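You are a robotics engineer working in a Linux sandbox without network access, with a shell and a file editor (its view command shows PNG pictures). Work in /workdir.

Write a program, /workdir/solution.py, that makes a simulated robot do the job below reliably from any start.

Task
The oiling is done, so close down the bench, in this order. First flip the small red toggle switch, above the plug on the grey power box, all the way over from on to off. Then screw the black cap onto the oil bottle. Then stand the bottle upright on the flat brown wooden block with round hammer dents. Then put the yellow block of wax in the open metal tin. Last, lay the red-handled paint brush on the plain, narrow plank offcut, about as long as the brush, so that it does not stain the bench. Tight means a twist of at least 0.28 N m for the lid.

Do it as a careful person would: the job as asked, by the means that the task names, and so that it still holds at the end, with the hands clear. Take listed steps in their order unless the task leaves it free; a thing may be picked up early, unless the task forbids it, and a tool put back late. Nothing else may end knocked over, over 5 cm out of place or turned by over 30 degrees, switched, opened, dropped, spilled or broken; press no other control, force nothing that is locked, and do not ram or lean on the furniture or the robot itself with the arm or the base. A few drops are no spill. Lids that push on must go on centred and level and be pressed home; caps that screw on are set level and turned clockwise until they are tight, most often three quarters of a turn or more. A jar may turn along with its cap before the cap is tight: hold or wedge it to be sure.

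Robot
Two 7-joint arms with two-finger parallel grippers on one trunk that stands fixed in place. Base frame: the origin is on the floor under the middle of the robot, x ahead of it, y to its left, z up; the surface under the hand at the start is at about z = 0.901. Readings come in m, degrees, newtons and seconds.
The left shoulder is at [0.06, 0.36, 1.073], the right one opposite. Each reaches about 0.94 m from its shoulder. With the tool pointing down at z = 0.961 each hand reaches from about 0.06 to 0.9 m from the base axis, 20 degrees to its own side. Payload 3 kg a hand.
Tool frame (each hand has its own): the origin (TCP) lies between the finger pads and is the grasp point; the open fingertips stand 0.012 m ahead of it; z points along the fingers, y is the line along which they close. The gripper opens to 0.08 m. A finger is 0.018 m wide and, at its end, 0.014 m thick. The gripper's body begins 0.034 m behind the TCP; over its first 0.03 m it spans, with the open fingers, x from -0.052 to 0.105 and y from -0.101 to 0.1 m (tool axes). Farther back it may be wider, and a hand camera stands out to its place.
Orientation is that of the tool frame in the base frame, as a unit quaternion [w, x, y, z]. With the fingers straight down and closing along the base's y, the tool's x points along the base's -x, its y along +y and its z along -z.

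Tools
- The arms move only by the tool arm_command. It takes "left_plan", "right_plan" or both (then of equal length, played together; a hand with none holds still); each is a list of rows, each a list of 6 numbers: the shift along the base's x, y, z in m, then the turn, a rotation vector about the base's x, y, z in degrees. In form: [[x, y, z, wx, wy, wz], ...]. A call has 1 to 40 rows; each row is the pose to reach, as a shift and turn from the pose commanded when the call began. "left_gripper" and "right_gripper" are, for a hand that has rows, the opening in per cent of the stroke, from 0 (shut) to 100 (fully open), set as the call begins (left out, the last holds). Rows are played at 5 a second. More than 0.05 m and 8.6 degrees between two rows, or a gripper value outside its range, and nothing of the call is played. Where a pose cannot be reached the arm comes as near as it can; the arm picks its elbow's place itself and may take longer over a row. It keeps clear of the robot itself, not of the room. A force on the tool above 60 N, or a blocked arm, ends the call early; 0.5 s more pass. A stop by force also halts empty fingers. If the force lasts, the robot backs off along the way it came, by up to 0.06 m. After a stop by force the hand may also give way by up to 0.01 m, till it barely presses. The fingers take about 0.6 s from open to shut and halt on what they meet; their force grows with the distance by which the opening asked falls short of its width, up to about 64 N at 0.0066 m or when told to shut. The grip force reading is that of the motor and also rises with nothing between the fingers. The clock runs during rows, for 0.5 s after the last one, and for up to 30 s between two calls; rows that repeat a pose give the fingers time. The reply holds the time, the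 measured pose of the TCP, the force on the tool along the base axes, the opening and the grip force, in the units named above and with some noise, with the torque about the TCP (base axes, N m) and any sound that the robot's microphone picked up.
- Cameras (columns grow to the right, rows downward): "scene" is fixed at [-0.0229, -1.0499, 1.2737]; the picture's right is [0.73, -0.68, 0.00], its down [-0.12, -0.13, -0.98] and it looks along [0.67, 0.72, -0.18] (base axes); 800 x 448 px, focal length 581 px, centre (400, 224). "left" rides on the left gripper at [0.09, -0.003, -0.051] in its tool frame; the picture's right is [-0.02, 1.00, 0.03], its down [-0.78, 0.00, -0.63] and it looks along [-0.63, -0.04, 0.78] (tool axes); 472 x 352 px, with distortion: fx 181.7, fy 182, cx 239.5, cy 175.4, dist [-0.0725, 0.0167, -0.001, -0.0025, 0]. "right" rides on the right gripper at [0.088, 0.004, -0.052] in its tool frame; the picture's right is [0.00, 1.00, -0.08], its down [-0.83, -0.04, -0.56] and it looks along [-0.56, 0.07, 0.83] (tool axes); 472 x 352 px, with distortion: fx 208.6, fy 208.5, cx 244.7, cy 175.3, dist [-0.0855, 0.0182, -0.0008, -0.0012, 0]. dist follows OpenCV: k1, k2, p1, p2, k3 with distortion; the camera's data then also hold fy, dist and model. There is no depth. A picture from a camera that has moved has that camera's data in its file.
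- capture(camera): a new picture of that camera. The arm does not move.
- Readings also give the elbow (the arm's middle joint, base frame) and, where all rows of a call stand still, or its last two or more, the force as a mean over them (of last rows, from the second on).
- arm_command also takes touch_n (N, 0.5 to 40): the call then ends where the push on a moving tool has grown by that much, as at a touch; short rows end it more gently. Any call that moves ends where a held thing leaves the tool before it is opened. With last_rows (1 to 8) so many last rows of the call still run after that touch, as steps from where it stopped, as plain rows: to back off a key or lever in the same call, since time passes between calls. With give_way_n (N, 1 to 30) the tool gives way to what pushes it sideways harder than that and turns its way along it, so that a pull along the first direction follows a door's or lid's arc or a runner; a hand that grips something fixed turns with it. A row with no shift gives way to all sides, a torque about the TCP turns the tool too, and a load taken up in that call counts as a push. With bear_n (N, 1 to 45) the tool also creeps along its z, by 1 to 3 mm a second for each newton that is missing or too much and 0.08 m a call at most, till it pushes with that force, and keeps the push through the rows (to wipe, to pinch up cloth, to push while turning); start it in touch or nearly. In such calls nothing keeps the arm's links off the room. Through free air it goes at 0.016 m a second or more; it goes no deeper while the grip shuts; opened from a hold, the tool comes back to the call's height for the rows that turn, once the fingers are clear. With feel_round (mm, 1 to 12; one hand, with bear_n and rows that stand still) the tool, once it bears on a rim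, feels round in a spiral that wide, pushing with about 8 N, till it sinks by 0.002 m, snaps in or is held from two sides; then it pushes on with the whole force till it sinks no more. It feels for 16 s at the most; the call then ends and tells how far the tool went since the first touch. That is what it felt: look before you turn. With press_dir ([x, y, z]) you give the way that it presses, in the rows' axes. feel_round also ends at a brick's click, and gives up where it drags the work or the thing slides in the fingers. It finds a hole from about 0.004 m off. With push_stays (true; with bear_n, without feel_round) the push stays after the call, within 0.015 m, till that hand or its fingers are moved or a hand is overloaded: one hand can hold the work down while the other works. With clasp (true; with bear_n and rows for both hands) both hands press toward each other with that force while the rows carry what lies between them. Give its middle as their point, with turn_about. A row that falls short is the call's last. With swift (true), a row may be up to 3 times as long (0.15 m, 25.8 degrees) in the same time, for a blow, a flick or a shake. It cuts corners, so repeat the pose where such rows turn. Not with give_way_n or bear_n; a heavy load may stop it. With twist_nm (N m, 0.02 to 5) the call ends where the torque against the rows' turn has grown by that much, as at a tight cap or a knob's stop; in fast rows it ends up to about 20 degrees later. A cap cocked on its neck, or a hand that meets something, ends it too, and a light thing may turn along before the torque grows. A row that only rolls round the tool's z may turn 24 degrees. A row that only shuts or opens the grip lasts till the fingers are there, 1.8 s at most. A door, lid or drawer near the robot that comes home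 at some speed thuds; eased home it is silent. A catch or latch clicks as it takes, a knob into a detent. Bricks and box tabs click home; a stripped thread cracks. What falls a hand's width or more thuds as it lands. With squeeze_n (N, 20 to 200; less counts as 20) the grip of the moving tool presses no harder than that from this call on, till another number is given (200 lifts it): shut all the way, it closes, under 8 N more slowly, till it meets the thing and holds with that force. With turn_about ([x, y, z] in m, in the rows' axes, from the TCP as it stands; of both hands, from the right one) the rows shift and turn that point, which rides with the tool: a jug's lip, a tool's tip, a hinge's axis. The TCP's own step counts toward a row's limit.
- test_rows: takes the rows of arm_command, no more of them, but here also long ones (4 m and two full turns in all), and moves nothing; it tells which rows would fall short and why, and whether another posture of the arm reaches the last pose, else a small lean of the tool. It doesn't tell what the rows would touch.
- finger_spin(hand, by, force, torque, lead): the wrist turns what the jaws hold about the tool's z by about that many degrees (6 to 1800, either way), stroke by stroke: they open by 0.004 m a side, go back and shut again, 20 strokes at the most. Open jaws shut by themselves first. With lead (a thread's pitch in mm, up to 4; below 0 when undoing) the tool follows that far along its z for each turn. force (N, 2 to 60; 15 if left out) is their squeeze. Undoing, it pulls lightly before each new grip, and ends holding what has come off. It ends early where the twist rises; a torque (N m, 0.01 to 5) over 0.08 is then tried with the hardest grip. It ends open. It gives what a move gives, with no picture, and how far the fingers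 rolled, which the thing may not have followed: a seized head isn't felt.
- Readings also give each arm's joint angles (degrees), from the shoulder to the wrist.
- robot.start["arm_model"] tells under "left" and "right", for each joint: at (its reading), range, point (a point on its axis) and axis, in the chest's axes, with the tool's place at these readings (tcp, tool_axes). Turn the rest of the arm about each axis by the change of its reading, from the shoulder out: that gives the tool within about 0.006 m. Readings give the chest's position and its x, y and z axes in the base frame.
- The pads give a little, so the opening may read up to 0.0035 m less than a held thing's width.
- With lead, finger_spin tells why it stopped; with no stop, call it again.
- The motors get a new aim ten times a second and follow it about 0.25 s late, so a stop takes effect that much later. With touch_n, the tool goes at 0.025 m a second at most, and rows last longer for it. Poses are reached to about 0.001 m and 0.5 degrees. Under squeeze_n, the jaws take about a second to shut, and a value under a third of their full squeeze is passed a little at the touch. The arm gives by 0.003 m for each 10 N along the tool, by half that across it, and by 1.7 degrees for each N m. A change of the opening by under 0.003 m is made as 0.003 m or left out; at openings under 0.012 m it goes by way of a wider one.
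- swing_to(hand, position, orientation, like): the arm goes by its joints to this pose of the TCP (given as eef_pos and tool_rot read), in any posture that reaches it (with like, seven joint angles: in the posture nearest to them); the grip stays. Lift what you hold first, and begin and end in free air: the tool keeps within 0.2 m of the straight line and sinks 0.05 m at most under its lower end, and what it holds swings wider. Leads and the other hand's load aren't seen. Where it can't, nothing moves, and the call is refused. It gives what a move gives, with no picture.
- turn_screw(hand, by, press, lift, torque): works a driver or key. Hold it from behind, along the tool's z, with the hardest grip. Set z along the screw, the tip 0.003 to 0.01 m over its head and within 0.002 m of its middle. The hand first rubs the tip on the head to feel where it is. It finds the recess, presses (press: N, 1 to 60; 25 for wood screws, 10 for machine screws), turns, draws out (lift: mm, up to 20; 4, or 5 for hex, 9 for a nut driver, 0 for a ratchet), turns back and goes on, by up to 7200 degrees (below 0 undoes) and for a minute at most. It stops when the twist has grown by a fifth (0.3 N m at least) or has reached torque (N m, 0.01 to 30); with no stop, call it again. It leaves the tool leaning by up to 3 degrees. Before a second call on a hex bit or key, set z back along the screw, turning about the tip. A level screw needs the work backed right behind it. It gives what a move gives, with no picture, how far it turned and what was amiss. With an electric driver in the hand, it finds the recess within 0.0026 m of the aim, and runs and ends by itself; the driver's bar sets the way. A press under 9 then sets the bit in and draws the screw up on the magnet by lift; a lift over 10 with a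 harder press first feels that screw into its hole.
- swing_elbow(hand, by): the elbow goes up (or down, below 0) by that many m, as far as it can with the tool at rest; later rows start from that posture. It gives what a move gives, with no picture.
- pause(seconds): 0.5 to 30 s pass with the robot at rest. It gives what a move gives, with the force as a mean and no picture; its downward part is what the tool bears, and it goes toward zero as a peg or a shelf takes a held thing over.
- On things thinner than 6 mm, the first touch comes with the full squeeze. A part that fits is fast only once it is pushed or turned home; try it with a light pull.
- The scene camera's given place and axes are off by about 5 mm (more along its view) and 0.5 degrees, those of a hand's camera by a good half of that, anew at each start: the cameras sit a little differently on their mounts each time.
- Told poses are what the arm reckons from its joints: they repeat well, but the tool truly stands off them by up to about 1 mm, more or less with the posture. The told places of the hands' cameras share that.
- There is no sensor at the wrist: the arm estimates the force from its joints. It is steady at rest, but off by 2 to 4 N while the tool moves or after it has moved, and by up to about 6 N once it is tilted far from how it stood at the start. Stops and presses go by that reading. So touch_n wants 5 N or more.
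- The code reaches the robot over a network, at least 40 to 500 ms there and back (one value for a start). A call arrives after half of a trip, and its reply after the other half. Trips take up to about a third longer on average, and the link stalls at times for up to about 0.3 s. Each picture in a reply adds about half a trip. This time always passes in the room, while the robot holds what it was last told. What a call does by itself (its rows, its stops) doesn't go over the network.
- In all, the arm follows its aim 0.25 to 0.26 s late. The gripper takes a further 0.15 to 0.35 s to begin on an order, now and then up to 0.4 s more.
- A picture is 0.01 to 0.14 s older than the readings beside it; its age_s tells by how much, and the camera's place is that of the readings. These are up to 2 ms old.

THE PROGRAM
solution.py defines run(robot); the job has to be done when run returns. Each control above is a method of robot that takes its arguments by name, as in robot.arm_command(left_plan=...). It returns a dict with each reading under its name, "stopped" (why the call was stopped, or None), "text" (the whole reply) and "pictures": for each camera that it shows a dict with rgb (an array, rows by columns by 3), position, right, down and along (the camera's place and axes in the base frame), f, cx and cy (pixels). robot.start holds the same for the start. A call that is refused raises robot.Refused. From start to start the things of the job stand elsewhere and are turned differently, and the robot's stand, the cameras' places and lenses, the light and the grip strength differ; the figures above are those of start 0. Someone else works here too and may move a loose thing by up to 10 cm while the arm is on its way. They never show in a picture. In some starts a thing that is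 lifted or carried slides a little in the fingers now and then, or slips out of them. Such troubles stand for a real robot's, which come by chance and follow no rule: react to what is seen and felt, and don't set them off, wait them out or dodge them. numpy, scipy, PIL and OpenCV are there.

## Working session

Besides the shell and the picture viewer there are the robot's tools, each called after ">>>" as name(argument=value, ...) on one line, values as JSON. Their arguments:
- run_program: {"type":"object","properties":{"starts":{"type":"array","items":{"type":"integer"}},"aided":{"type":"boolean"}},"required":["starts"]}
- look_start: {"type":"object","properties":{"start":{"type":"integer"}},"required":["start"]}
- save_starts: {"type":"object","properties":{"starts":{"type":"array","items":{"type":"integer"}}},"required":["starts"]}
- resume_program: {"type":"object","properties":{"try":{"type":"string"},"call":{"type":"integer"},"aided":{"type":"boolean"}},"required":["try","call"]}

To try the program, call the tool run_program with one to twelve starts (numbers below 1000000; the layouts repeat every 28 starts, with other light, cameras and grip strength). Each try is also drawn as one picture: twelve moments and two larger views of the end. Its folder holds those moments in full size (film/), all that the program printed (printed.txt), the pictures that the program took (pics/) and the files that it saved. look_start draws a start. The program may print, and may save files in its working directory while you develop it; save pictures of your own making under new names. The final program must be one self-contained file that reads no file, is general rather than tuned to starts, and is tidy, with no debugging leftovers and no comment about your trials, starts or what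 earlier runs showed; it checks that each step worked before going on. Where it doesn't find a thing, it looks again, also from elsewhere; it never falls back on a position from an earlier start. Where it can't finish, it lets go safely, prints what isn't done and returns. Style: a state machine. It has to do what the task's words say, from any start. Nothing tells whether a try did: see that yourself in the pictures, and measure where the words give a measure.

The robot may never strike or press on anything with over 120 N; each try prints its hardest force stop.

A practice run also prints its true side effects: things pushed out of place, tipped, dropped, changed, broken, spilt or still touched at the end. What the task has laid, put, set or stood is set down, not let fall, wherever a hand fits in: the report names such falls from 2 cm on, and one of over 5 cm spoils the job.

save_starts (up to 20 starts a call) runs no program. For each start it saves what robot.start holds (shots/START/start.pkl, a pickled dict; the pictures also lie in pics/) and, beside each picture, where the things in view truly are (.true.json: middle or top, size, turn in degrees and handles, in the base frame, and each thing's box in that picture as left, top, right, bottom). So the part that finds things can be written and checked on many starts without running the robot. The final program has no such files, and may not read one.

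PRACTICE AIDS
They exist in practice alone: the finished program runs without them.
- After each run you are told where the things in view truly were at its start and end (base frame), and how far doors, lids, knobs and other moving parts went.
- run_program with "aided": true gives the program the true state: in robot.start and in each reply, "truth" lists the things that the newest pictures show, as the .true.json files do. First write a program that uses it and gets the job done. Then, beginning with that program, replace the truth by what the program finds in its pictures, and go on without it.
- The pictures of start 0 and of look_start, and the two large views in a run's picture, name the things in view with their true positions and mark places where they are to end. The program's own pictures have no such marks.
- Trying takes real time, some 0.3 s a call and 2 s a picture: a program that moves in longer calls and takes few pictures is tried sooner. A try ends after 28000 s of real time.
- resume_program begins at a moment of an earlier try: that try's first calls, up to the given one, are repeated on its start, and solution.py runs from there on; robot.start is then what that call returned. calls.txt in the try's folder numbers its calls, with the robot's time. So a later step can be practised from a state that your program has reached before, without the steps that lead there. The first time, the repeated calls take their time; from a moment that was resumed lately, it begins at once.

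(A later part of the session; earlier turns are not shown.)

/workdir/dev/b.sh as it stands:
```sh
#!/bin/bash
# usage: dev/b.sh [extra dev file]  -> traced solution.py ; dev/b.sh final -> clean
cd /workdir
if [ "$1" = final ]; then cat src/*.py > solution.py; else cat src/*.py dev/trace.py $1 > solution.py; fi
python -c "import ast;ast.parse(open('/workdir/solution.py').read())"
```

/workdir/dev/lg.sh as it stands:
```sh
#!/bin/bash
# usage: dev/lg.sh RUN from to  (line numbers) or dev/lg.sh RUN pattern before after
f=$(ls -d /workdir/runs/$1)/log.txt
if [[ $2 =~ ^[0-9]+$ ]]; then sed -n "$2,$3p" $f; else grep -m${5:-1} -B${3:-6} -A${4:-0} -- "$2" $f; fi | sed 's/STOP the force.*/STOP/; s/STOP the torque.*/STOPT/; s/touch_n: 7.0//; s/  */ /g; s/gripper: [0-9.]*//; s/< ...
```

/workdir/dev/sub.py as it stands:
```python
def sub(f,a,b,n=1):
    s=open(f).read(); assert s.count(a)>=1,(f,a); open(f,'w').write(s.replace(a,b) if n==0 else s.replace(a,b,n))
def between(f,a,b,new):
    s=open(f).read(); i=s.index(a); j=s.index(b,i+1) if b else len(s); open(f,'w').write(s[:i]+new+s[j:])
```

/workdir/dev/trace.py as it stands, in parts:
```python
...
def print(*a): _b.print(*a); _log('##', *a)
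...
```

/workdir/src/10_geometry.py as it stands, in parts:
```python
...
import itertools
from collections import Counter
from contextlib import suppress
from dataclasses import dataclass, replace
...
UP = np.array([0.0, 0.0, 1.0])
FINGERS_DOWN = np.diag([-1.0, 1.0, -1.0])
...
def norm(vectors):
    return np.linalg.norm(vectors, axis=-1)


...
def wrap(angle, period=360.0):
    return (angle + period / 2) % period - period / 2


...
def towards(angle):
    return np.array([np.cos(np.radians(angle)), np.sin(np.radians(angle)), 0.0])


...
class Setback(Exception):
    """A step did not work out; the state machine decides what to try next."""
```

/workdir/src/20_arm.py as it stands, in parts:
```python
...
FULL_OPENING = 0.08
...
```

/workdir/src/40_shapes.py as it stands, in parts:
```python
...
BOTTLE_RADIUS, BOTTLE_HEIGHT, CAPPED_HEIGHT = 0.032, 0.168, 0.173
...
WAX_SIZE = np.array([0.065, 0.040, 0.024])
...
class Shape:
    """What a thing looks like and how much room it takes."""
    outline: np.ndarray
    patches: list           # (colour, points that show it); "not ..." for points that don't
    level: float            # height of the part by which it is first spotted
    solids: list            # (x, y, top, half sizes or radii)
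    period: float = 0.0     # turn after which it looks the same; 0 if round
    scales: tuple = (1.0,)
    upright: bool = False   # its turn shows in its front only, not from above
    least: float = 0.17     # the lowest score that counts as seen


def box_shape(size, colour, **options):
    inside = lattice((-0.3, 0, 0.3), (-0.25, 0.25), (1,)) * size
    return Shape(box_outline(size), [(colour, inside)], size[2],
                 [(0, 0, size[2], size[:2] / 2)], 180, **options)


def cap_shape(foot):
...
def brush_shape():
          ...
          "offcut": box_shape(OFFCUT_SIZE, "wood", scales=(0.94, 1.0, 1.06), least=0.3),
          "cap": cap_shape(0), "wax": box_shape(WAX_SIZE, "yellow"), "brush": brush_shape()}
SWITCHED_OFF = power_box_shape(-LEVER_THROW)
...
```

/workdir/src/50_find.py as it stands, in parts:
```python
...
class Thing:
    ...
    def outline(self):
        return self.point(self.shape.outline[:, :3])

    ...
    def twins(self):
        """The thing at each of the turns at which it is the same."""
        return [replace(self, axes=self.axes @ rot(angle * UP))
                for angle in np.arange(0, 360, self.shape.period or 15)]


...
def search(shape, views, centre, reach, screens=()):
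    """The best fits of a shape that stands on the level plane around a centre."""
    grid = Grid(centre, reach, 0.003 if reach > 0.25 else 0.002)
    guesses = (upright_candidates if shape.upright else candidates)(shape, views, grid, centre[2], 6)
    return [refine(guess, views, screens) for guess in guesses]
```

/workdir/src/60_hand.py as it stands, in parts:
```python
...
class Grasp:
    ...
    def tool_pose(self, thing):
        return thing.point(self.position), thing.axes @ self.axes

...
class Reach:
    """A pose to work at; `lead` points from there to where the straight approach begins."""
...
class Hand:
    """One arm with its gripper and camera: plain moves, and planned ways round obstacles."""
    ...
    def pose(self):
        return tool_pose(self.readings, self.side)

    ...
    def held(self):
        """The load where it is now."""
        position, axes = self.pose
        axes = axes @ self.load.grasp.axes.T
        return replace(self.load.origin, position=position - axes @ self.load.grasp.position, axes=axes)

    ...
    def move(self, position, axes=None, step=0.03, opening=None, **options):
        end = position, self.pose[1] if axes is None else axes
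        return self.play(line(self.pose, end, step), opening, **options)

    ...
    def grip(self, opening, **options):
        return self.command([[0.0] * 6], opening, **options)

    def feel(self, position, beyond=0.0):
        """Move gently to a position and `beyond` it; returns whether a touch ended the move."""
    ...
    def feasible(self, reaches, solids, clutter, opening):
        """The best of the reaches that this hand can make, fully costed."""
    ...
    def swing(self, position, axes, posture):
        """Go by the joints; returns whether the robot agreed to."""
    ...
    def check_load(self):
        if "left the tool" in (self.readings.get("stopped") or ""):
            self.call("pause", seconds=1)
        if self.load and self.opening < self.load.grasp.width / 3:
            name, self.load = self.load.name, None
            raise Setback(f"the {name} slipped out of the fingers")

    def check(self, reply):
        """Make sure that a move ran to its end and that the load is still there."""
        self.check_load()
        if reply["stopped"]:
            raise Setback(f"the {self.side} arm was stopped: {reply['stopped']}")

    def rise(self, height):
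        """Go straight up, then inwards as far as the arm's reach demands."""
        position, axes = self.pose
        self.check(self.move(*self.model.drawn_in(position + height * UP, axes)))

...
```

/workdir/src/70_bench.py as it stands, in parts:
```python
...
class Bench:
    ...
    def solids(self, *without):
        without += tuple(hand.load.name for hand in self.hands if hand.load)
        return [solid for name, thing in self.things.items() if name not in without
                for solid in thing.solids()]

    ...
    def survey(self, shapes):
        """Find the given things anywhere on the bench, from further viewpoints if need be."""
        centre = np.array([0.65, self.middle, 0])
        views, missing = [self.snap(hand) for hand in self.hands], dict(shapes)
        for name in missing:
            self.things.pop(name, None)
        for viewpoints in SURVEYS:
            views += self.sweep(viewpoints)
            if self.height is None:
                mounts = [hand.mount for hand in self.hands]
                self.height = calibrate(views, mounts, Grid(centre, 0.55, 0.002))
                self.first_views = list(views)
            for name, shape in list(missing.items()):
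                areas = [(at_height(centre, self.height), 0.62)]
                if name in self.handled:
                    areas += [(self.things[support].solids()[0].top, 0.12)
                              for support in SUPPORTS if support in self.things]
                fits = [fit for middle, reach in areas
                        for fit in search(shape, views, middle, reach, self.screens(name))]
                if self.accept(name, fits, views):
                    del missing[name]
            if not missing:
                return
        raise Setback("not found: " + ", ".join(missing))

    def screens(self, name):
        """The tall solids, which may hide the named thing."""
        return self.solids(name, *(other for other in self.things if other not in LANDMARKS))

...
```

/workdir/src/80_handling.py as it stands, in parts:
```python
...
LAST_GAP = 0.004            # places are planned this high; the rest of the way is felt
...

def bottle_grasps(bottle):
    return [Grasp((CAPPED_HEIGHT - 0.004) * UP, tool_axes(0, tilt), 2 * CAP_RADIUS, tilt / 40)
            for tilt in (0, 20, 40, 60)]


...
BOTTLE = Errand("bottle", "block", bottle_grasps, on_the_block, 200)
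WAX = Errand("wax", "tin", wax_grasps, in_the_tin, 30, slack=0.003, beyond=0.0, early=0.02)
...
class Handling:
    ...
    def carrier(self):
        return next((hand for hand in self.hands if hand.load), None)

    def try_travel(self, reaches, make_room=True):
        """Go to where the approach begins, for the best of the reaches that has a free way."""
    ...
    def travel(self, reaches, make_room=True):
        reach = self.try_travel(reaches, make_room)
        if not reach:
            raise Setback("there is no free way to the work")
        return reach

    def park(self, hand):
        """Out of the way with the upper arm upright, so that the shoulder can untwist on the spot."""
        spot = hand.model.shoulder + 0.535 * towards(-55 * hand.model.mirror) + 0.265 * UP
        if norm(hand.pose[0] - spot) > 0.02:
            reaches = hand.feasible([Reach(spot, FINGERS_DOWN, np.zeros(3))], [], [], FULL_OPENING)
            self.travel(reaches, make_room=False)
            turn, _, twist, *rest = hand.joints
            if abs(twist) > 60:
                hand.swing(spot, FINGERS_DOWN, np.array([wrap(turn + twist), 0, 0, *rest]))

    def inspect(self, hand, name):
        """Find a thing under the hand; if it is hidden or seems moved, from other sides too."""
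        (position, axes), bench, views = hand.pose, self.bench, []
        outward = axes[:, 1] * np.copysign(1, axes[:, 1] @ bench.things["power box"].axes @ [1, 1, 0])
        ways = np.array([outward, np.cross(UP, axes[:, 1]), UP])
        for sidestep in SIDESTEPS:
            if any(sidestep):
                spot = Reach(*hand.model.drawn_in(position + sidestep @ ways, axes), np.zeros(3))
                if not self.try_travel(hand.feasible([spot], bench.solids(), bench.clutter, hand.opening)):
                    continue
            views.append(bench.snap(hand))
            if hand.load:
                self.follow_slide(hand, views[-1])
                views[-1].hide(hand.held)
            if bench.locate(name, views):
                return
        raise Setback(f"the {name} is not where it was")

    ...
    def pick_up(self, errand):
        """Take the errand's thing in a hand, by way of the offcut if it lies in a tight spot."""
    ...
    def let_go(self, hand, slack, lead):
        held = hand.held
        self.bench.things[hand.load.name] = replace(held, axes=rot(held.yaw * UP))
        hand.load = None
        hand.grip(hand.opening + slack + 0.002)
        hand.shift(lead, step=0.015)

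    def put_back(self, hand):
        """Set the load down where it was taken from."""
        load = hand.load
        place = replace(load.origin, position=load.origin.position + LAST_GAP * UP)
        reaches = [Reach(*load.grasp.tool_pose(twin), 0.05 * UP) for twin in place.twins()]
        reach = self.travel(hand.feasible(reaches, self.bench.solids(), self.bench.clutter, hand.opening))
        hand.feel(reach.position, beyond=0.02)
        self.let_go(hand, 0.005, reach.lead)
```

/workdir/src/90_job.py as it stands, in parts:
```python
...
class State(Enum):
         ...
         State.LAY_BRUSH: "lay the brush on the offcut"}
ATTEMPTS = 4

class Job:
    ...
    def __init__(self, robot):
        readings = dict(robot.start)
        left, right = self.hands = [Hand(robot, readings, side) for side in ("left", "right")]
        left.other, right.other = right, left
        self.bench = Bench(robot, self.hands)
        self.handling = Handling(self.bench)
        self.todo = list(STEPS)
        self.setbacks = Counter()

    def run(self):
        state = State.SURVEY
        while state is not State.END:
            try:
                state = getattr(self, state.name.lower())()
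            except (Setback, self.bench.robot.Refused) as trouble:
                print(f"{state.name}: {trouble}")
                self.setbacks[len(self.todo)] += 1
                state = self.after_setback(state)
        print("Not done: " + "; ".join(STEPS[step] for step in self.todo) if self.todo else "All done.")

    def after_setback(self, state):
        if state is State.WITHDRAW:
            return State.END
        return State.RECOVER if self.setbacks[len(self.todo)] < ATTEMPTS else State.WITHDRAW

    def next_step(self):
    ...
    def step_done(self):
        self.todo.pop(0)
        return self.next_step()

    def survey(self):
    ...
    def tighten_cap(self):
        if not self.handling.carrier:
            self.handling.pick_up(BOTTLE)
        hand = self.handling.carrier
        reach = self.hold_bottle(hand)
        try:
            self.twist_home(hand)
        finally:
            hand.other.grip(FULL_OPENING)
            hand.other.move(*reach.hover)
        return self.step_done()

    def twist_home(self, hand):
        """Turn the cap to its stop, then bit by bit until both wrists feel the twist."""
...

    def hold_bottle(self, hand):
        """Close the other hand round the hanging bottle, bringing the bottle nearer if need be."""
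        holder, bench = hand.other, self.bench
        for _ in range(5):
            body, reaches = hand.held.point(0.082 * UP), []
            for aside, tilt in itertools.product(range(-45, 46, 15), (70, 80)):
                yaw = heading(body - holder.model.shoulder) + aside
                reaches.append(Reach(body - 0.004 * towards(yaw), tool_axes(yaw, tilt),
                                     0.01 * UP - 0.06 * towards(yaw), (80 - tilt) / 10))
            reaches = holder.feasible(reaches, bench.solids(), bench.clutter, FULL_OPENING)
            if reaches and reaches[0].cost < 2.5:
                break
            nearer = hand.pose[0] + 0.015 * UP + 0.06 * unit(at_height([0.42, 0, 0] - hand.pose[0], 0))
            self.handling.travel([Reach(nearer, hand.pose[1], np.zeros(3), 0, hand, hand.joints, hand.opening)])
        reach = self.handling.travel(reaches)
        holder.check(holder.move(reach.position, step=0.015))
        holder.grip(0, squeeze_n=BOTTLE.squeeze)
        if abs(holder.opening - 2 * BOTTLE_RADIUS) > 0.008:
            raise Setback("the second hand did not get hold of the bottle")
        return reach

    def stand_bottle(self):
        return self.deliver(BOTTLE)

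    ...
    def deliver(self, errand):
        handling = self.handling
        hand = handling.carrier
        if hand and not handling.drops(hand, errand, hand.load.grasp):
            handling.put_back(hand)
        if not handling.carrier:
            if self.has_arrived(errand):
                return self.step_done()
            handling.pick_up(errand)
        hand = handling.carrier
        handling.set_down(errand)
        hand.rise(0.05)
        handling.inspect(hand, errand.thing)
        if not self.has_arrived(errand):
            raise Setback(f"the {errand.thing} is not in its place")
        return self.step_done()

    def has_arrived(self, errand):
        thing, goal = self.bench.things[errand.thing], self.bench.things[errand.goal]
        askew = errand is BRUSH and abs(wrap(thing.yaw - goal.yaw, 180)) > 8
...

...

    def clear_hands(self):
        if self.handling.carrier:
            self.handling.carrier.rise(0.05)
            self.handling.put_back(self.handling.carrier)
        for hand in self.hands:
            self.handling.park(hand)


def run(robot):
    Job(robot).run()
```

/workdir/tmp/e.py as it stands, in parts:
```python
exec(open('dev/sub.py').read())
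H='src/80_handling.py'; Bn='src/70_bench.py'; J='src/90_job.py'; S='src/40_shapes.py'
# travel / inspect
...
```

```bash
cd /workdir && cp -r src src_020 && python - <<'E'
exec(open('dev/sub.py').read())
H='src/80_handling.py'; J='src/90_job.py'; B='src/70_bench.py'; S='src/40_shapes.py'
between(H,'    def park(self, hand):','    def inspect(','''    def park(self, hand):
        """Go aside, where the shoulder can untwist on the spot; returns whether the hand is there."""
        spot = hand.model.shoulder + 0.535 * towards(-55 * hand.model.mirror) + 0.265 * UP
        if norm(hand.pose[0] - spot) > 0.02:
            reaches = hand.feasible([Reach(spot, FINGERS_DOWN, np.zeros(3))], [], [], FULL_OPENING)
            if not self.try_travel(reaches, make_room=False):
                return False
            turn, _, twist, *rest = hand.joints
            if abs(twist) > 60:
                hand.swing(spot, FINGERS_DOWN, np.array([wrap(turn + twist), 0, 0, *rest]))
        return True

''')
between(H,'    def put_back(self, hand):',None,'''    def put_back(self, hand):
        """Set the load down where it was taken from or, with no way there, right below."""
        load = hand.load
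        place = replace(load.origin, position=load.origin.position + LAST_GAP * UP)
        reaches = [Reach(*load.grasp.tool_pose(twin), 0.05 * UP) for twin in place.twins()]
        self.try_travel(hand.feasible(reaches, self.bench.solids(), self.bench.clutter, hand.opening))
        hand.feel(hand.pose[0] - (hand.held.outline[:, 2].min() - place.position[2]) * UP, beyond=0.06)
        self.let_go(hand, 0.005, 0.05 * UP)


''')
between(J,'    def clear_hands(self):','def run(robot)','''    def clear_hands(self):
        if self.handling.carrier:
            self.handling.carrier.rise(0.05)
            self.handling.put_back(self.handling.carrier)
        hemmed_in = [hand for hand in self.hands if not self.handling.park(hand)]
        if not all(map(self.handling.park, hemmed_in)):
            raise Setback("an arm has no free way out")


''')
sub(J,'''        if state is State.WITHDRAW:
            return State.END
        return State.RECOVER if self.setbacks[len(self.todo)] < ATTEMPTS else State.WITHDRAW
''','''        """Each step gets its attempts, and after them so does getting the hands clear."""
        self.setbacks += 1
        if self.setbacks < ATTEMPTS and self.todo:
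            return State.RECOVER
        return State.WITHDRAW if self.setbacks < 2 * ATTEMPTS else State.END
''')
sub(J,'def after_setback(self, state):','def after_setback(self):')
sub(J,'''                self.setbacks[len(self.todo)] += 1
                state = self.after_setback(state)''','''                state = self.after_setback()''')
sub(J,'self.setbacks = Counter()','self.setbacks = 0')
sub(J,'''        self.todo.pop(0)
''','''        self.todo.pop(0)
        self.setbacks = 0
''')
sub('src/10_geometry.py','from collections import Counter\n','')
sub(J,'ATTEMPTS = 4','ATTEMPTS = 6')
sub(J,'self.handling.pick_up(BOTTLE)\n        hand = self.handling.carrier\n        reach','self.handling.pick_up(replace(BOTTLE, grasps=partial(bottle_grasps, tilts=(0,))))\n        hand = self.handling.carrier\n        reach')
sub(H,'def bottle_grasps(bottle):','def bottle_grasps(bottle, tilts=(0, 20, 40, 60)):')
sub(H,'for tilt in (0, 20, 40, 60)]','for tilt in tilts]')
E
grep -n "def survey" -A28 src/70_bench.py | head -5; cat dev/x_switch.py
```

```text
54:    def survey(self, shapes):
55-        """Find the given things anywhere on the bench, from further viewpoints if need be."""
56-        centre = np.array([0.65, self.middle, 0])
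57-        views, missing = [self.snap(hand) for hand in self.hands], dict(shapes)
58-        for name in missing:

def _sw(self):
    reach = self.handling.home_in("power box", self.switch_reaches)
    hand = reach.hand
    above = reach.position + reach.lead * UP
    hand.feel(above, beyond=0.022)
    hand.shift(0.007 * unit(reach.hover[0] - above))
    hand.move(at_height(hand.pose[0], reach.position[2] + 0.022), step=0.002)
    out = []
    for k in range(25):
        r = hand.command([[0, 0, -0.001, 0, 0, 0]] * 3)
        t = _P.T['power switch']; e = hand.pose[0] + hand.pose[1] @ [0.009, 0, 0.012] - t['pivot']
        out.append('%.0f/%.0f:%.0f(%.0f)%s' % (1e3 * norm(e[:2]), 1e3 * e[2], norm(np.array(r[hand.side + '_ft_force'])), t['now'], ('STOP' + r['stopped'][:80] if r['stopped'] else '') + ('*' if r.get('heard') else '')))
    print(' '.join(out))
    hand.move(at_height(reach.hover[0], hand.pose[0][2] + 0.002), step=0.015)
    return State.END
Job.switch_off = _sw
```

```bash
cd /workdir && for s in 17 24 36; do dev/lg.sh 018_start$s 'slipped' 12 0 | grep -v 'refine\|snap' | cut -c1-150; echo; done
```

```text
 locate wax True [ 822.4 -353. 902.6] yaw0 s0.00 true [ 833. -353. 933.] yaw-5.0
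116 t225 r go n21 p626.5,-428.6,1015.9 o51.5 F0,0,-2 Mz0.00 q-7,13,2,108,-5,70,-19  
117 t227 r go n8 p550.2,-458.0,982.2 o51.5 F-0,-1,0 Mz0.14 q-8,-1,-3,134,0,47,35  
 locate brush True [ 605.7 -515.3 898.6] yaw-46 s0.37 true [ 603. -513. 908.] yaw-47.0
119 t229 r go n1 p552.2,-458.5,983.8 o51.5 F0,-0,0 Mz0.04 q-8,-1,-3,134,-0,47,35  
120 t233 r feel<seize<pick_up n12 p551.8,-459.1,913.4 o51.5 F-1,-1,1 Mz0.02 q 
121 t235 r grip<seize<pick_up n1 p551.9,-459.1,913.4 o30.2 F-1,-1,-0 Mz0.04 q squeeze_n: 50,  
122 t237 r move<seize<pick_up n4 p551.8,-459.1,982.9 o30.2 F-1,-1,-1 Mz0.05 q 
123 t239 r go n19 p521.2,-408.1,1008.5 o20.2 F0,-2,-1 Mz0.11 q-4,-10,-2,140,-1,50,12 STOP the held thing left the tool; the commanded pose 
## LAY_BRUSH: the right arm was stopped: stopped in row 5 (right hand): the held thing left the tool; the commanded pose is now the measured one
124 t240 r move<rise<clear_hands n2 p520.6,-408.1,1058.4 o0.0 F0,-0,-1 Mz0.07 q 
## RECOVER: the brush slipped out of the fingers

 yellow True [0.4]
 locate wax True [ 846.4 -341.1 904.8] yaw0 s0.00 true [ 849. -331. 939.] yaw66.0
105 t181 r go n10 p572.6,-451.7,986.3 o52.5 F0,-0,-2 Mz0.02 q-19,2,9,130,-0,48,36  
 locate brush True [ 627. -507. 900.8] yaw-45 s0.45 true [ 626. -507. 909.] yaw-45.0
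107 t182 r go n1 p572.7,-451.8,984.3 o52.5 F-0,0,-2 Mz0.11 q-19,2,9,130,-0,48,35  
108 t186 r feel<seize<pick_up n11 p571.6,-452.1,915.6 o52.5 F0,-1,-2 Mz0.25 q 
109 t188 r grip<seize<pick_up n1 p571.6,-452.1,915.5 o30.4 F0,-2,-2 Mz0.26 q squeeze_n: 50,  
110 t190 r move<seize<pick_up n4 p571.3,-451.3,982.8 o16.4 F-0,-0,-1 Mz0.12 q STOP the held thing left the tool; the commanded pose 
## LAY_BRUSH: the right arm was stopped: stopped in row 4 (right hand): the held thing left the tool; the commanded pose is now the measured one
111 t191 r move<rise<clear_hands n2 p571.7,-451.7,1032.4 o0.0 F-0,-0,-1 Mz0.06 q 
## RECOVER: the brush slipped out of the fingers

120 t253 r move<shift<let_go n5 p894.6,-430.4,1050.4 o44.4 F-2,1,-2 Mz-0.24 q 
121 t254 r move<rise<deliver n2 p894.5,-430.3,1101.2 o44.4 F-3,-1,-0 Mz-0.06 q 
 yellow True [0.55]
 locate wax True [ 889.2 -430.8 907.6] yaw0 s0.00 true [ 895. -431. 935.] yaw-178.0
123 t258 r go n10 p535.0,-479.0,986.6 o44.4 F1,-1,-1 Mz-0.19 q12,-4,-26,136,-3,48,29  
 locate brush True [ 564.2 -503.4 903.6] yaw-41 s0.44 true [ 565. -505. 911.] yaw-41.0
125 t260 r go n1 p536.5,-478.3,988.4 o44.4 F0,-0,-1 Mz-0.27 q12,-4,-26,136,-2,48,29  
126 t264 r feel<seize<pick_up n11 p536.0,-479.0,918.2 o44.4 F0,-1,0 Mz-0.28 q 
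127 t266 r grip<seize<pick_up n1 p536.0,-478.9,918.4 o23.3 F0,-0,-0 Mz-0.28 q squeeze_n: 50,  
128 t268 r move<seize<pick_up n4 p534.7,-478.5,988.2 o0.0 F2,0,-2 Mz-0.14 q STOP the held thing left the tool; the commanded pose 
## LAY_BRUSH: the brush slipped out of the fingers
```

```bash
cd /workdir && python - <<'E'
exec(open('dev/sub.py').read())
H='src/80_handling.py'; J='src/90_job.py'; B='src/70_bench.py'; S='src/40_shapes.py'
sub(S,'''counts as seen
''','''counts as seen
    tumbled: tuple = ()     # its shapes when it lies on another face
''')
sub(S,'''"cap": cap_shape(0), "wax": box_shape(WAX_SIZE, "yellow"), "brush": brush_shape()}''','''"wax": box_shape(WAX_SIZE, "yellow", tumbled=(box_shape(WAX_SIZE[[0, 2, 1]], "yellow"),)),
          "cap": cap_shape(0), "brush": brush_shape()}''')
sub(B,'''                fits = [fit for middle, reach in areas
                        for fit in search(shape, views, middle, reach, self.screens(name))]''','''                fits = [fit for form, area in itertools.product((shape, *shape.tumbled), areas)
                        for fit in search(form, views, *area, self.screens(name))]''')
sub(J,'''        reach = self.hold_bottle(hand)
        try:
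            self.twist_home(hand)
        finally:
            hand.other.grip(FULL_OPENING)
            hand.other.move(*reach.hover)
''','''        holder, reach = hand.other, self.bring_second_hand(hand)
        try:
            holder.check(holder.move(reach.position, step=0.015))
            holder.grip(0, squeeze_n=BOTTLE.squeeze)
            if abs(holder.opening - 2 * BOTTLE_RADIUS) > 0.008:
                raise Setback("the second hand did not get hold of the bottle")
            self.twist_home(hand)
        finally:
            holder.grip(FULL_OPENING)
            holder.move(*reach.hover)
''')
sub(J,'''    def hold_bottle(self, hand):
        """Close the other hand round the hanging bottle, bringing the bottle nearer if need be."""''','''    def bring_second_hand(self, hand):
        """Take the other hand beside the hanging bottle, bringing the bottle nearer if need be."""''')
between(J,'''        reach = self.handling.travel(reaches)
        holder.check''','    def stand_bottle','''        return self.handling.travel(reaches)

''')
sub(J,'            if self.has_arrived(errand):\n                return','            if errand is WAX and self.has_arrived(errand):\n                return')
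E
cat > dev/x_drop.py <<'E'

# dev: lets the wax and the brush go once, somewhere on their way
_play = Hand.play; _left = {}
def _dropping(self, poses, opening=None, **o):
    n = self.load.name if self.load else None
    if not _left:
        g = np.random.default_rng(int(np.asarray(self.robot.start['pictures']['left']['rgb']).sum()))
        _left.update(wax=int(g.integers(3, 13)), brush=int(g.integers(4, 22)))
    if n in _left and _left[n] >= 0 and 'touch_n' not in o:
        k = _left[n]; _left[n] -= len(poses)
        if _left[n] < 0:
            if k: _play(self, poses[:k], opening, **o)
            print('DROP', n, np.round(self.held.position, 3))
            self.grip(self.opening + 0.012); self.grip(0); self.check_load()
            return _play(self, poses[k:], opening, **o)
    return _play(self, poses, opening, **o)
Hand.play = _dropping
E
dev/b.sh dev/x_drop.py
```

```text
(no output)
```

>>> run_program(starts=[0,1,2,3,5,6,7,9], aided=true)

```text
start 0: the program ran to its end; ended at 286 s after 161 calls; force stops 0; side effects: none; picture: runs/021_start0/film.png
truly, at the start (base frame, m): power switch middle [0.709, -0.741, 1.108], turned to 24.9 degrees (shut -25.0, open 25.0); linseed oil bottle middle [0.524, -0.356, 0.985], turned 154.0 degrees; striking block middle [0.67, -0.251, 0.915], turned -46.0 degrees; beeswax block middle [0.491, -0.276, 0.913], turned -36.0 degrees; open tin middle [0.838, -0.492, 0.932], turned 87.0 degrees; paint brush middle [0.534, -0.603, 0.91], turned -50.0 degrees; wood offcut middle [0.556, -0.081, 0.919], turned -86.0 degrees
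truly, at the end (base frame, m): power switch middle [0.709, -0.741, 1.095], turned to -25.0 degrees (shut -25.0, open 25.0); linseed oil bottle middle [0.67, -0.251, 1.012], turned 124.0 degrees; striking block middle [0.67, -0.251, 0.915], turned -46.0 degrees; beeswax block middle [0.836, -0.491, 0.934], turned 11.0 degrees; open tin middle [0.836, -0.491, 0.932], turned 86.0 degrees; paint brush middle [0.556, -0.081, 0.945], turned 93.0 degrees; wood offcut middle [0.556, -0.081, 0.919], turned -86.0 degrees
truly, parts that move: power switch turns from -25 (shut) to 25 (open) degrees: 24.9 at the start, -25 to 24.9 on the way, -25 at the end; vice jaw slides from -70 (shut) to 49 (open) mm: -0 at the start, -0 to -0 on the way, -0 at the end; square lock nut turns from 0 (shut) to 180 (open) degrees: 180 at the start, 180 to 180 on the way, 180 at the end; vice handle turns from 0 (shut) to 360 (open) degrees: -0 at the start, -0 to -0 on the way, -0 at the end; bolt drawer slides from 0 (shut) to 330 (open) mm: 0 at the start, 0 to 0 on the way, 0 at the end; second timber screw slides from 0 (shut) to 35 (open) mm: 0 at the start, 0 to 0 on the way, 0 at the end; first timber screw slides from 0 (shut) to 35 (open) mm: 0 at the start, 0 to 0 on the way, 0 at the end
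DROP wax [ 0.521 -0.286  1.113]
STOW_WAX: the wax slipped out of the fingers
DROP brush [ 0.534 -0.602  1.014]
LAY_BRUSH: the brush slipped out of the fingers
All done.

start 1: the program ran to its end; ended at 301 s after 174 calls; force stops 0; side effects: none; picture: runs/021_start1/film.png
truly, at the start (base frame, m): power switch middle [0.834, -0.733, 1.108], turned to 24.9 degrees (shut -25.0, open 25.0); linseed oil bottle middle [0.524, -0.282, 0.986], turned 20.0 degrees; striking block middle [0.695, -0.167, 0.914], turned 139.0 degrees; beeswax block middle [0.608, -0.384, 0.914], turned 161.0 degrees; open tin middle [0.881, -0.457, 0.933], turned 38.0 degrees; paint brush middle [0.652, -0.617, 0.91], turned -42.0 degrees; wood offcut middle [0.528, -0.124, 0.918], turned 52.0 degrees
truly, at the end (base frame, m): power switch middle [0.834, -0.733, 1.095], turned to -25.0 degrees (shut -25.0, open 25.0); linseed oil bottle middle [0.697, -0.167, 1.01], turned -9.0 degrees; striking block middle [0.695, -0.167, 0.914], turned 139.0 degrees; beeswax block middle [0.886, -0.457, 0.934], turned -171.0 degrees; open tin middle [0.886, -0.457, 0.933], turned 36.0 degrees; paint brush middle [0.529, -0.121, 0.942], turned 52.0 degrees; wood offcut middle [0.528, -0.124, 0.918], turned 52.0 degrees
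truly, parts that move: power switch turns from -25 (shut) to 25 (open) degrees: 24.9 at the start, -25 to 24.9 on the way, -25 at the end; vice jaw slides from -70 (shut) to 49 (open) mm: -0 at the start, -0 to -0 on the way, -0 at the end; bolt drawer slides from 0 (shut) to 330 (open) mm: 0 at the start, 0 to 0 on the way, 0 at the end; vice handle turns from 0 (shut) to 360 (open) degrees: -0 at the start, -0 to -0 on the way, -0 at the end; second timber screw slides from 0 (shut) to 35 (open) mm: 0 at the start, 0 to 0 on the way, 0 at the end
DROP wax [ 0.622 -0.386  0.974]
STOW_WAX: the wax slipped out of the fingers
DROP brush [ 0.58  -0.285  1.119]
LAY_BRUSH: the brush slipped out of the fingers
All done.

start 2: the program ran to its end; ended at 544 s after 295 calls; force stops 0; side effects: paint brush was dropped, not set down; picture: runs/021_start2/film.png
truly, at the start (base frame, m): power switch middle [0.961, 0.222, 1.101], turned to 24.9 degrees (shut -25.0, open 25.0); linseed oil bottle middle [0.54, 0.3, 0.979], turned 122.0 degrees; striking block middle [0.504, 0.446, 0.907], turned -164.0 degrees; beeswax block middle [0.561, 0.131, 0.907], turned -28.0 degrees; open tin middle [0.842, 0.477, 0.926], turned 65.0 degrees; paint brush middle [0.754, 0.159, 0.903], turned -3.0 degrees; wood offcut middle [0.357, 0.337, 0.913], turned -71.0 degrees; oak peg middle [0.611, 0.499, 0.907], turned -48.0 degrees
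truly, at the end (base frame, m): power switch middle [0.961, 0.222, 1.089], turned to -25.0 degrees (shut -25.0, open 25.0); linseed oil bottle middle [0.505, 0.446, 1.003], turned 52.0 degrees; striking block middle [0.504, 0.446, 0.907], turned -164.0 degrees; beeswax block middle [0.844, 0.48, 0.928], turned -112.0 degrees; open tin middle [0.843, 0.48, 0.926], turned 64.0 degrees; paint brush middle [0.754, 0.175, 0.903], turned -3.0 degrees; wood offcut middle [0.357, 0.337, 0.913], turned -71.0 degrees
truly, parts that move: power switch turns from -25 (shut) to 25 (open) degrees: 24.9 at the start, -25 to 24.9 on the way, -25 at the end; second timber screw slides from 0 (shut) to 35 (open) mm: 0 at the start, 0 to 0 on the way, 0 at the end; first timber screw slides from 0 (shut) to 35 (open) mm: 0 at the start, 0 to 0 on the way, 0 at the end; vice jaw slides from -70 (shut) to 49 (open) mm: -0 at the start, -0 to -0 on the way, -0 at the end; square lock nut turns from 0 (shut) to 180 (open) degrees: 180 at the start, 180 to 180 on the way, 180 at the end; vice handle turns from 0 (shut) to 360 (open) degrees: -0 at the start, -0 to -0 on the way, -0 at the end
DROP wax [0.623 0.21  0.987]
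STOW_WAX: the wax slipped out of the fingers
DROP brush [0.755 0.158 1.074]
LAY_BRUSH: the brush slipped out of the fingers
LAY_BRUSH: the fingers met something over the brush
LAY_BRUSH: the fingers met something over the brush
LAY_BRUSH: the fingers met something over the brush
LAY_BRUSH: the fingers met something over the brush
LAY_BRUSH: the fingers met something over the brush
Not done: lay the brush on the offcut

start 3: the program ran to its end; ended at 371 s after 204 calls; force stops 0; side effects: none; picture: runs/021_start3/film.png
truly, at the start (base frame, m): power switch middle [0.756, -0.654, 1.108], turned to 24.9 degrees (shut -25.0, open 25.0); linseed oil bottle middle [0.635, -0.063, 0.986], turned -127.0 degrees; striking block middle [0.7, -0.155, 0.915], turned -54.0 degrees; beeswax block middle [0.474, -0.377, 0.914], turned -32.0 degrees; open tin middle [0.88, -0.442, 0.933], turned 103.0 degrees; paint brush middle [0.574, -0.518, 0.91], turned -48.0 degrees; wood offcut middle [0.445, -0.004, 0.92], turned -147.0 degrees
truly, at the end (base frame, m): power switch middle [0.756, -0.654, 1.096], turned to -25.0 degrees (shut -25.0, open 25.0); linseed oil bottle middle [0.7, -0.153, 1.012], turned -156.0 degrees; striking block middle [0.7, -0.155, 0.915], turned -54.0 degrees; beeswax block middle [0.881, -0.44, 0.944], turned -140.0 degrees; open tin middle [0.88, -0.441, 0.933], turned 103.0 degrees; paint brush middle [0.443, -0.004, 0.945], turned 32.0 degrees; wood offcut middle [0.445, -0.004, 0.92], turned -147.0 degrees
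truly, parts that move: power switch turns from -25 (shut) to 25 (open) degrees: 24.9 at the start, -25 to 24.9 on the way, -25 at the end; vice jaw slides from -70 (shut) to 49 (open) mm: -0 at the start, -0 to -0 on the way, -0 at the end; vice handle turns from 0 (shut) to 360 (open) degrees: -0 at the start, -0 to -0 on the way, -0 at the end; second timber screw slides from 0 (shut) to 35 (open) mm: 0 at the start, 0 to 0 on the way, 0 at the end; first timber screw slides from 0 (shut) to 35 (open) mm: 0 at the start, 0 to 0 on the way, 0 at the end; bolt drawer slides from 0 (shut) to 330 (open) mm: 0 at the start, 0 to 0 on the way, 0 at the end
SEAT_CAP: the cap slipped out of the fingers
DROP wax [ 0.588 -0.398  0.985]
STOW_WAX: the wax slipped out of the fingers
DROP brush [ 0.521 -0.239  1.   ]
LAY_BRUSH: the brush slipped out of the fingers
All done.

start 5: the program ran to its end; ended at 661 s after 365 calls; force stops 0; side effects: none; picture: runs/021_start5/film.png
truly, at the start (base frame, m): power switch middle [0.899, -0.506, 1.106], turned to 24.9 degrees (shut -25.0, open 25.0); linseed oil bottle middle [0.752, -0.067, 0.983], turned -149.0 degrees; striking block middle [0.668, 0.085, 0.912], turned 33.0 degrees; beeswax block middle [0.685, -0.232, 0.911], turned 24.0 degrees; open tin middle [0.931, -0.197, 0.93], turned 85.0 degrees; paint brush middle [0.728, -0.422, 0.908], turned -37.0 degrees; wood offcut middle [0.511, -0.019, 0.915], turned -64.0 degrees; lid middle [0.532, -0.21, 0.907], turned -34.0 degrees
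truly, at the end (base frame, m): power switch middle [0.899, -0.506, 1.093], turned to -25.0 degrees (shut -25.0, open 25.0); linseed oil bottle middle [0.67, 0.087, 1.009], turned 165.0 degrees; striking block middle [0.668, 0.085, 0.912], turned 33.0 degrees; beeswax block middle [0.934, -0.196, 0.932], turned -162.0 degrees; open tin middle [0.933, -0.196, 0.93], turned 85.0 degrees; paint brush middle [0.509, -0.013, 0.938], turned 116.0 degrees; wood offcut middle [0.511, -0.019, 0.915], turned -64.0 degrees
truly, parts that move: power switch turns from -25 (shut) to 25 (open) degrees: 24.9 at the start, -25 to 24.9 on the way, -25 at the end; vice jaw slides from -70 (shut) to 49 (open) mm: -0 at the start, -0 to -0 on the way, -0 at the end; vice handle turns from 0 (shut) to 360 (open) degrees: -0 at the start, -0 to -0 on the way, -0 at the end; square lock nut turns from 0 (shut) to 180 (open) degrees: 180 at the start, 180 to 180 on the way, 180 at the end; bolt drawer slides from 0 (shut) to 330 (open) mm: 0 at the start, 0 to 0 on the way, 0 at the end; second timber screw slides from 0 (shut) to 35 (open) mm: 0 at the start, 0 to 0 on the way, 0 at the end
SEAT_CAP: the cap slipped out of the fingers
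SEAT_CAP: the cap does not go on the neck
SEAT_CAP: the cap slipped out of the fingers
DROP wax [ 0.686 -0.231  0.952]
STOW_WAX: the wax slipped out of the fingers
DROP brush [ 0.716 -0.377  0.992]
LAY_BRUSH: the brush slipped out of the fingers
All done.

start 6: the program ran to its end; ended at 290 s after 176 calls; force stops 0; side effects: none; picture: runs/021_start6/film.png
truly, at the start (base frame, m): power switch middle [0.86, -0.582, 1.104], turned to 24.9 degrees (shut -25.0, open 25.0); linseed oil bottle middle [0.643, -0.162, 0.981], turned 56.0 degrees; striking block middle [0.643, 0.046, 0.909], turned 50.0 degrees; beeswax block middle [0.491, -0.309, 0.909], turned 43.0 degrees; open tin middle [0.919, -0.275, 0.928], turned 165.0 degrees; paint brush middle [0.672, -0.475, 0.906], turned -43.0 degrees; wood offcut middle [0.44, -0.134, 0.916], turned 91.0 degrees
truly, at the end (base frame, m): power switch middle [0.86, -0.582, 1.091], turned to -25.0 degrees (shut -25.0, open 25.0); linseed oil bottle middle [0.643, 0.044, 1.005], turned 12.0 degrees; striking block middle [0.643, 0.046, 0.909], turned 50.0 degrees; beeswax block middle [0.92, -0.276, 0.93], turned -143.0 degrees; open tin middle [0.92, -0.276, 0.928], turned 166.0 degrees; paint brush middle [0.438, -0.132, 0.942], turned 92.0 degrees; wood offcut middle [0.44, -0.134, 0.916], turned 91.0 degrees
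truly, parts that move: power switch turns from -25 (shut) to 25 (open) degrees: 24.9 at the start, -25 to 24.9 on the way, -25 at the end; vice jaw slides from -70 (shut) to 49 (open) mm: -0 at the start, -0 to -0 on the way, -0 at the end; vice handle turns from 0 (shut) to 360 (open) degrees: -0 at the start, -0 to -0 on the way, -0 at the end; second timber screw slides from 0 (shut) to 35 (open) mm: 0 at the start, 0 to 0 on the way, 0 at the end; first timber screw slides from 0 (shut) to 35 (open) mm: 0 at the start, 0 to 0 on the way, 0 at the end
DROP wax [ 0.625 -0.307  0.99 ]
STOW_WAX: the wax slipped out of the fingers
DROP brush [ 0.555 -0.263  0.994]
LAY_BRUSH: the brush slipped out of the fingers
All done.

start 7: the program ran to its end; ended at 347 s after 186 calls; force stops 0; side effects: none; picture: runs/021_start7/film.png
truly, at the start (base frame, m): power switch middle [0.824, -0.533, 1.116], turned to 24.9 degrees (shut -25.0, open 25.0); linseed oil bottle middle [0.601, -0.087, 0.994], turned -97.0 degrees; striking block middle [0.714, 0.072, 0.922], turned -54.0 degrees; beeswax block middle [0.615, -0.28, 0.922], turned 9.0 degrees; open tin middle [0.891, -0.271, 0.941], turned -156.0 degrees; paint brush middle [0.645, -0.421, 0.918], turned -43.0 degrees; wood offcut middle [0.401, -0.023, 0.927], turned -31.0 degrees
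truly, at the end (base frame, m): power switch middle [0.824, -0.533, 1.103], turned to -25.0 degrees (shut -25.0, open 25.0); linseed oil bottle middle [0.717, 0.073, 1.019], turned -127.0 degrees; striking block middle [0.714, 0.072, 0.922], turned -54.0 degrees; beeswax block middle [0.891, -0.272, 0.943], turned -173.0 degrees; open tin middle [0.892, -0.272, 0.941], turned -155.0 degrees; paint brush middle [0.405, -0.026, 0.952], turned -31.0 degrees; wood offcut middle [0.401, -0.024, 0.927], turned -31.0 degrees
truly, parts that move: power switch turns from -25 (shut) to 25 (open) degrees: 24.9 at the start, -25 to 24.9 on the way, -25 at the end; vice jaw slides from -70 (shut) to 49 (open) mm: -0 at the start, -0 to -0 on the way, -0 at the end; vice handle turns from 0 (shut) to 360 (open) degrees: -0 at the start, -0 to -0 on the way, -0 at the end; square lock nut turns from 0 (shut) to 180 (open) degrees: 180 at the start, 180 to 180 on the way, 180 at the end; second timber screw slides from 0 (shut) to 35 (open) mm: 0 at the start, 0 to 0 on the way, 0 at the end; first timber screw slides from 0 (shut) to 35 (open) mm: 0 at the start, 0 to 0 on the way, 0 at the end; bolt drawer slides from 0 (shut) to 330 (open) mm: 0 at the start, 0 to 0 on the way, 0 at the end
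DROP wax [ 0.616 -0.278  0.98 ]
STOW_WAX: the wax slipped out of the fingers
DROP brush [0.431 0.029 1.038]
LAY_BRUSH: the brush slipped out of the fingers
All done.

start 9: the program ran to its end; ended at 389 s after 229 calls; force stops 0; side effects: paint brush was dropped, not set down; picture: runs/021_start9/film.png
truly, at the start (base frame, m): power switch middle [0.819, -0.682, 1.102], turned to 24.9 degrees (shut -25.0, open 25.0); linseed oil bottle middle [0.636, -0.263, 0.979], turned 175.0 degrees; striking block middle [0.739, -0.151, 0.909], turned -159.0 degrees; beeswax block middle [0.592, -0.45, 0.907], turned 38.0 degrees; open tin middle [0.851, -0.337, 0.926], turned 60.0 degrees; paint brush middle [0.676, -0.622, 0.904], turned -51.0 degrees; wood offcut middle [0.471, -0.181, 0.912], turned -171.0 degrees; lid middle [0.529, -0.419, 0.903], turned -91.0 degrees
truly, at the end (base frame, m): power switch middle [0.819, -0.682, 1.089], turned to -25.0 degrees (shut -25.0, open 25.0); linseed oil bottle middle [0.738, -0.151, 1.006], turned 146.0 degrees; striking block middle [0.739, -0.151, 0.909], turned -159.0 degrees; beeswax block middle [0.853, -0.338, 0.928], turned 172.0 degrees; open tin middle [0.853, -0.338, 0.926], turned 59.0 degrees; paint brush middle [0.482, -0.237, 0.904], turned 6.0 degrees; wood offcut middle [0.471, -0.181, 0.912], turned -171.0 degrees
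truly, parts that move: power switch turns from -25 (shut) to 25 (open) degrees: 24.9 at the start, -25 to 24.9 on the way, -25 at the end; vice jaw slides from -70 (shut) to 49 (open) mm: -0 at the start, -0 to -0 on the way, -0 at the end; square lock nut turns from 0 (shut) to 180 (open) degrees: 180 at the start, 180 to 180 on the way, 180 at the end; vice handle turns from 0 (shut) to 360 (open) degrees: -0 at the start, -0 to -0 on the way, -0 at the end; bolt drawer slides from 0 (shut) to 330 (open) mm: 0 at the start, 0 to 0 on the way, 0 at the end; second timber screw slides from 0 (shut) to 35 (open) mm: 0 at the start, 0 to 0 on the way, 0 at the end
DROP wax [ 0.591 -0.449  0.965]
STOW_WAX: the wax slipped out of the fingers
DROP brush [ 0.477 -0.24   1.004]
LAY_BRUSH: the brush slipped out of the fingers
LAY_BRUSH: no hand can take the brush to the offcut
LAY_BRUSH: no hand can take the brush to the offcut
LAY_BRUSH: no hand can take the brush to the offcut
LAY_BRUSH: no hand can take the brush to the offcut
LAY_BRUSH: no hand can take the brush to the offcut
Not done: lay the brush on the offcut
```

```bash
cd /workdir; dev/lg.sh 021_start3 'cap slipped' 12 0 | grep -v 'refine\|snap' | cut -c1-170; echo; dev/lg.sh 021_start5 'SEAT_CAP' 14 0 3 | grep -v 'refine\|snap' | cut -c1-170
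```

```text
28 t51 r _dropping<go<try_travel n9 p565.2,-348.4,986.5 o54.2 F1,0,2 Mz-0.03 q-32,-1,34,133,1,48,46  
 locate cap True [ 565.8 -348.2 902.3] yaw0 s0.42 true [ 565. -348. 910.] yaw-16.0
30 t53 r _dropping<go<try_travel n1 p565.6,-346.9,987.8 o54.2 F1,0,0 Mz-0.06 q-32,-1,34,133,1,48,46  
31 t57 r _dropping<feel<seize n11 p565.5,-348.5,916.9 o54.2 F-1,2,2 Mz0.10 q 
32 t59 r grip<seize<pick_up n1 p565.5,-348.3,917.0 o30.4 F-1,1,2 Mz0.18 q squeeze_n: 40,  
33 t61 r _dropping<move<seize n4 p565.8,-348.6,987.8 o25.4 F-1,1,0 Mz-0.05 q 
34 t62 r _dropping<go<try_travel n10 p565.0,-347.9,993.6 o12.9 F2,0,-0 Mz0.10 q-31,-2,32,133,1,49,46 STOP the held thing left the tool; the commanded pose 
35 t63 l check_load<check<go n0 p366.9,798.2,1338.3 o80.0 F2,0,-2 Mz0.08 q-22,1,-34,77,1,102,-55 
35 t63 r check_load<check<go n0 p565.2,-348.2,993.1 o0.0 F2,0,-2 Mz-0.01 q-31,-2,32,133,1,49,46 
## SEAT_CAP: the cap slipped out of the fingers

25 t50 r _dropping<move<switch_off n2 p852.1,-465.9,1093.0 o0.0 F0,-2,-4 Mz0.03 q 
26 t51 r _dropping<move<switch_off n2 p852.4,-466.4,1146.6 o0.0 F0,-1,-3 Mz-0.12 q 
28 t55 r _dropping<go<try_travel n12 p531.0,-209.3,985.3 o53.8 F-0,-0,1 Mz-0.11 q15,-3,3,135,0,47,63  
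 locate cap True [ 533. -208.7 900. ] yaw0 s0.49 true [ 532. -210. 907.] yaw-34.0
30 t57 r _dropping<go<try_travel n1 p533.6,-209.2,984.3 o53.8 F-2,-1,0 Mz-0.20 q15,-2,2,134,0,48,62  
31 t61 r _dropping<feel<seize n11 p533.1,-208.7,915.6 o53.8 F-1,-1,1 Mz-0.07 q 
32 t63 r grip<seize<pick_up n1 p533.0,-208.7,915.5 o30.7 F-1,-1,0 Mz-0.05 q squeeze_n: 40,  
33 t65 r _dropping<move<seize n4 p533.1,-208.9,985.2 o0.0 F-0,-0,1 Mz-0.18 q STOP the held thing left the tool; the commanded pose 
34 t67 l check_load<check<seize n0 p366.8,798.3,1337.9 o80.0 F-2,0,-2 Mz0.01 q 
34 t67 r check_load<check<seize n0 p533.2,-208.9,985.0 o0.0 F-0,-0,1 Mz-0.18 q 
## SEAT_CAP: the cap slipped out of the fingers
--
131 t218 r _dropping<tap_onto_neck<seat_cap n2 p757.1,-65.7,1087.4 o30.4 F-0,-1,0 Mz-0.11 q 
132 t220 r _dropping<feel<tap_onto_neck n8 p757.1,-66.3,1083.1 o30.4 F-0,-1,-1 Mz-0.06 q STOP
133 t222 r _dropping<tap_onto_neck<seat_cap n2 p752.5,-63.4,1087.2 o30.4 F0,-1,1 Mz-0.11 q 
134 t224 r _dropping<feel<tap_onto_neck n8 p751.9,-64.4,1083.2 o30.4 F-1,-0,2 Mz-0.07 q STOP
135 t225 r _dropping<tap_onto_neck<seat_cap n2 p751.8,-65.8,1087.7 o30.4 F-0,-1,0 Mz-0.19 q 
136 t227 r _dropping<feel<tap_onto_neck n7 p751.6,-66.3,1083.1 o30.4 F0,-0,1 Mz-0.14 q STOP
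137 t228 r _dropping<tap_onto_neck<seat_cap n2 p755.7,-64.2,1087.6 o30.4 F-0,0,1 Mz-0.15 q 
138 t230 r _dropping<feel<tap_onto_neck n8 p755.8,-64.6,1083.0 o30.4 F-1,0,1 Mz-0.11 q STOP
139 t231 r _dropping<tap_onto_neck<seat_cap n2 p753.7,-65.6,1087.9 o30.4 F-0,-0,0 Mz-0.18 q 
140 t232 r _dropping<feel<tap_onto_neck n8 p753.9,-65.6,1083.2 o30.4 F-0,0,2 Mz-0.09 q STOP
141 t234 r _dropping<tap_onto_neck<seat_cap n2 p752.4,-68.4,1087.0 o30.4 F-1,0,-0 Mz-0.18 q 
142 t236 r _dropping<feel<tap_onto_neck n8 p753.0,-68.6,1083.0 o30.4 F-0,0,1 Mz-0.08 q STOP
143 t237 r _dropping<tap_onto_neck<seat_cap n2 p752.0,-70.4,1087.6 o30.4 F-1,0,0 Mz-0.10 q 
144 t239 r _dropping<feel<tap_onto_neck n8 p751.8,-70.1,1083.2 o30.4 F-0,-0,0 Mz-0.03 q STOP
## SEAT_CAP: the cap does not go on the neck
--
 survey z 0.9000 power box [ 906.5 -513.3 900. ] yaw-41 s0.37; beam [ 972.1 -163.8 900. ] yaw49 s0.51; charger [ 805.3 -319.6 900. ] yaw-40 s0.31; bottle [749.7 -67.6 900
168 t285 l _dropping<go<try_travel n21 p366.2,798.2,1337.7 o80.0 F-3,2,-3 Mz-0.14 q-18,1,-38,78,1,101,-56  
169 t288 r _dropping<go<try_travel n8 p540.0,-251.8,985.6 o53.8 F1,-0,0 Mz-0.03 q-57,-8,69,136,11,48,5  
170 t289 r go<try_travel<travel n0 p540.0,-251.7,985.8 o53.8 F1,1,1 Mz-0.05 q-57,-8,69,136,11,48,5 by: 0.3 
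 locate cap True [ 541.8 -251.4 900. ] yaw0 s0.41 true [ 541. -252. 907.] yaw-144.0
172 t291 r _dropping<go<try_travel n1 p542.5,-252.3,984.1 o53.8 F1,-0,1 Mz-0.01 q-60,-8,72,135,10,48,6  
173 t292 r go<try_travel<travel n0 p542.4,-251.8,984.2 o53.8 F0,0,0 Mz0.01 q-60,-8,72,135,10,48,6 by: 0.3 
174 t296 r _dropping<feel<seize n12 p541.6,-251.0,915.2 o53.8 F-1,0,2 Mz-0.01 q 
175 t298 r grip<seize<pick_up n1 p541.6,-251.0,915.2 o30.7 F-1,-0,2 Mz0.00 q squeeze_n: 40,  
176 t300 r _dropping<move<seize n4 p542.1,-251.4,984.4 o30.7 F-0,-1,1 Mz-0.09 q 
177 t302 r _dropping<go<try_travel n10 p667.3,-140.4,1096.9 o0.0 F-1,1,0 Mz-0.03 q-30,30,63,92,-27,76,36 STOP the held thing left the tool; the commanded pose HEARD thud
178 t304 l check_load<check<go n0 p367.1,797.6,1337.3 o80.0 F-4,1,-2 Mz-0.14 q-18,1,-37,78,1,101,-55 
178 t304 r check_load<check<go n0 p667.0,-140.3,1096.9 o0.0 F-1,1,0 Mz-0.03 q-30,30,63,92,-27,76,36 
## SEAT_CAP: the cap slipped out of the fingers
```

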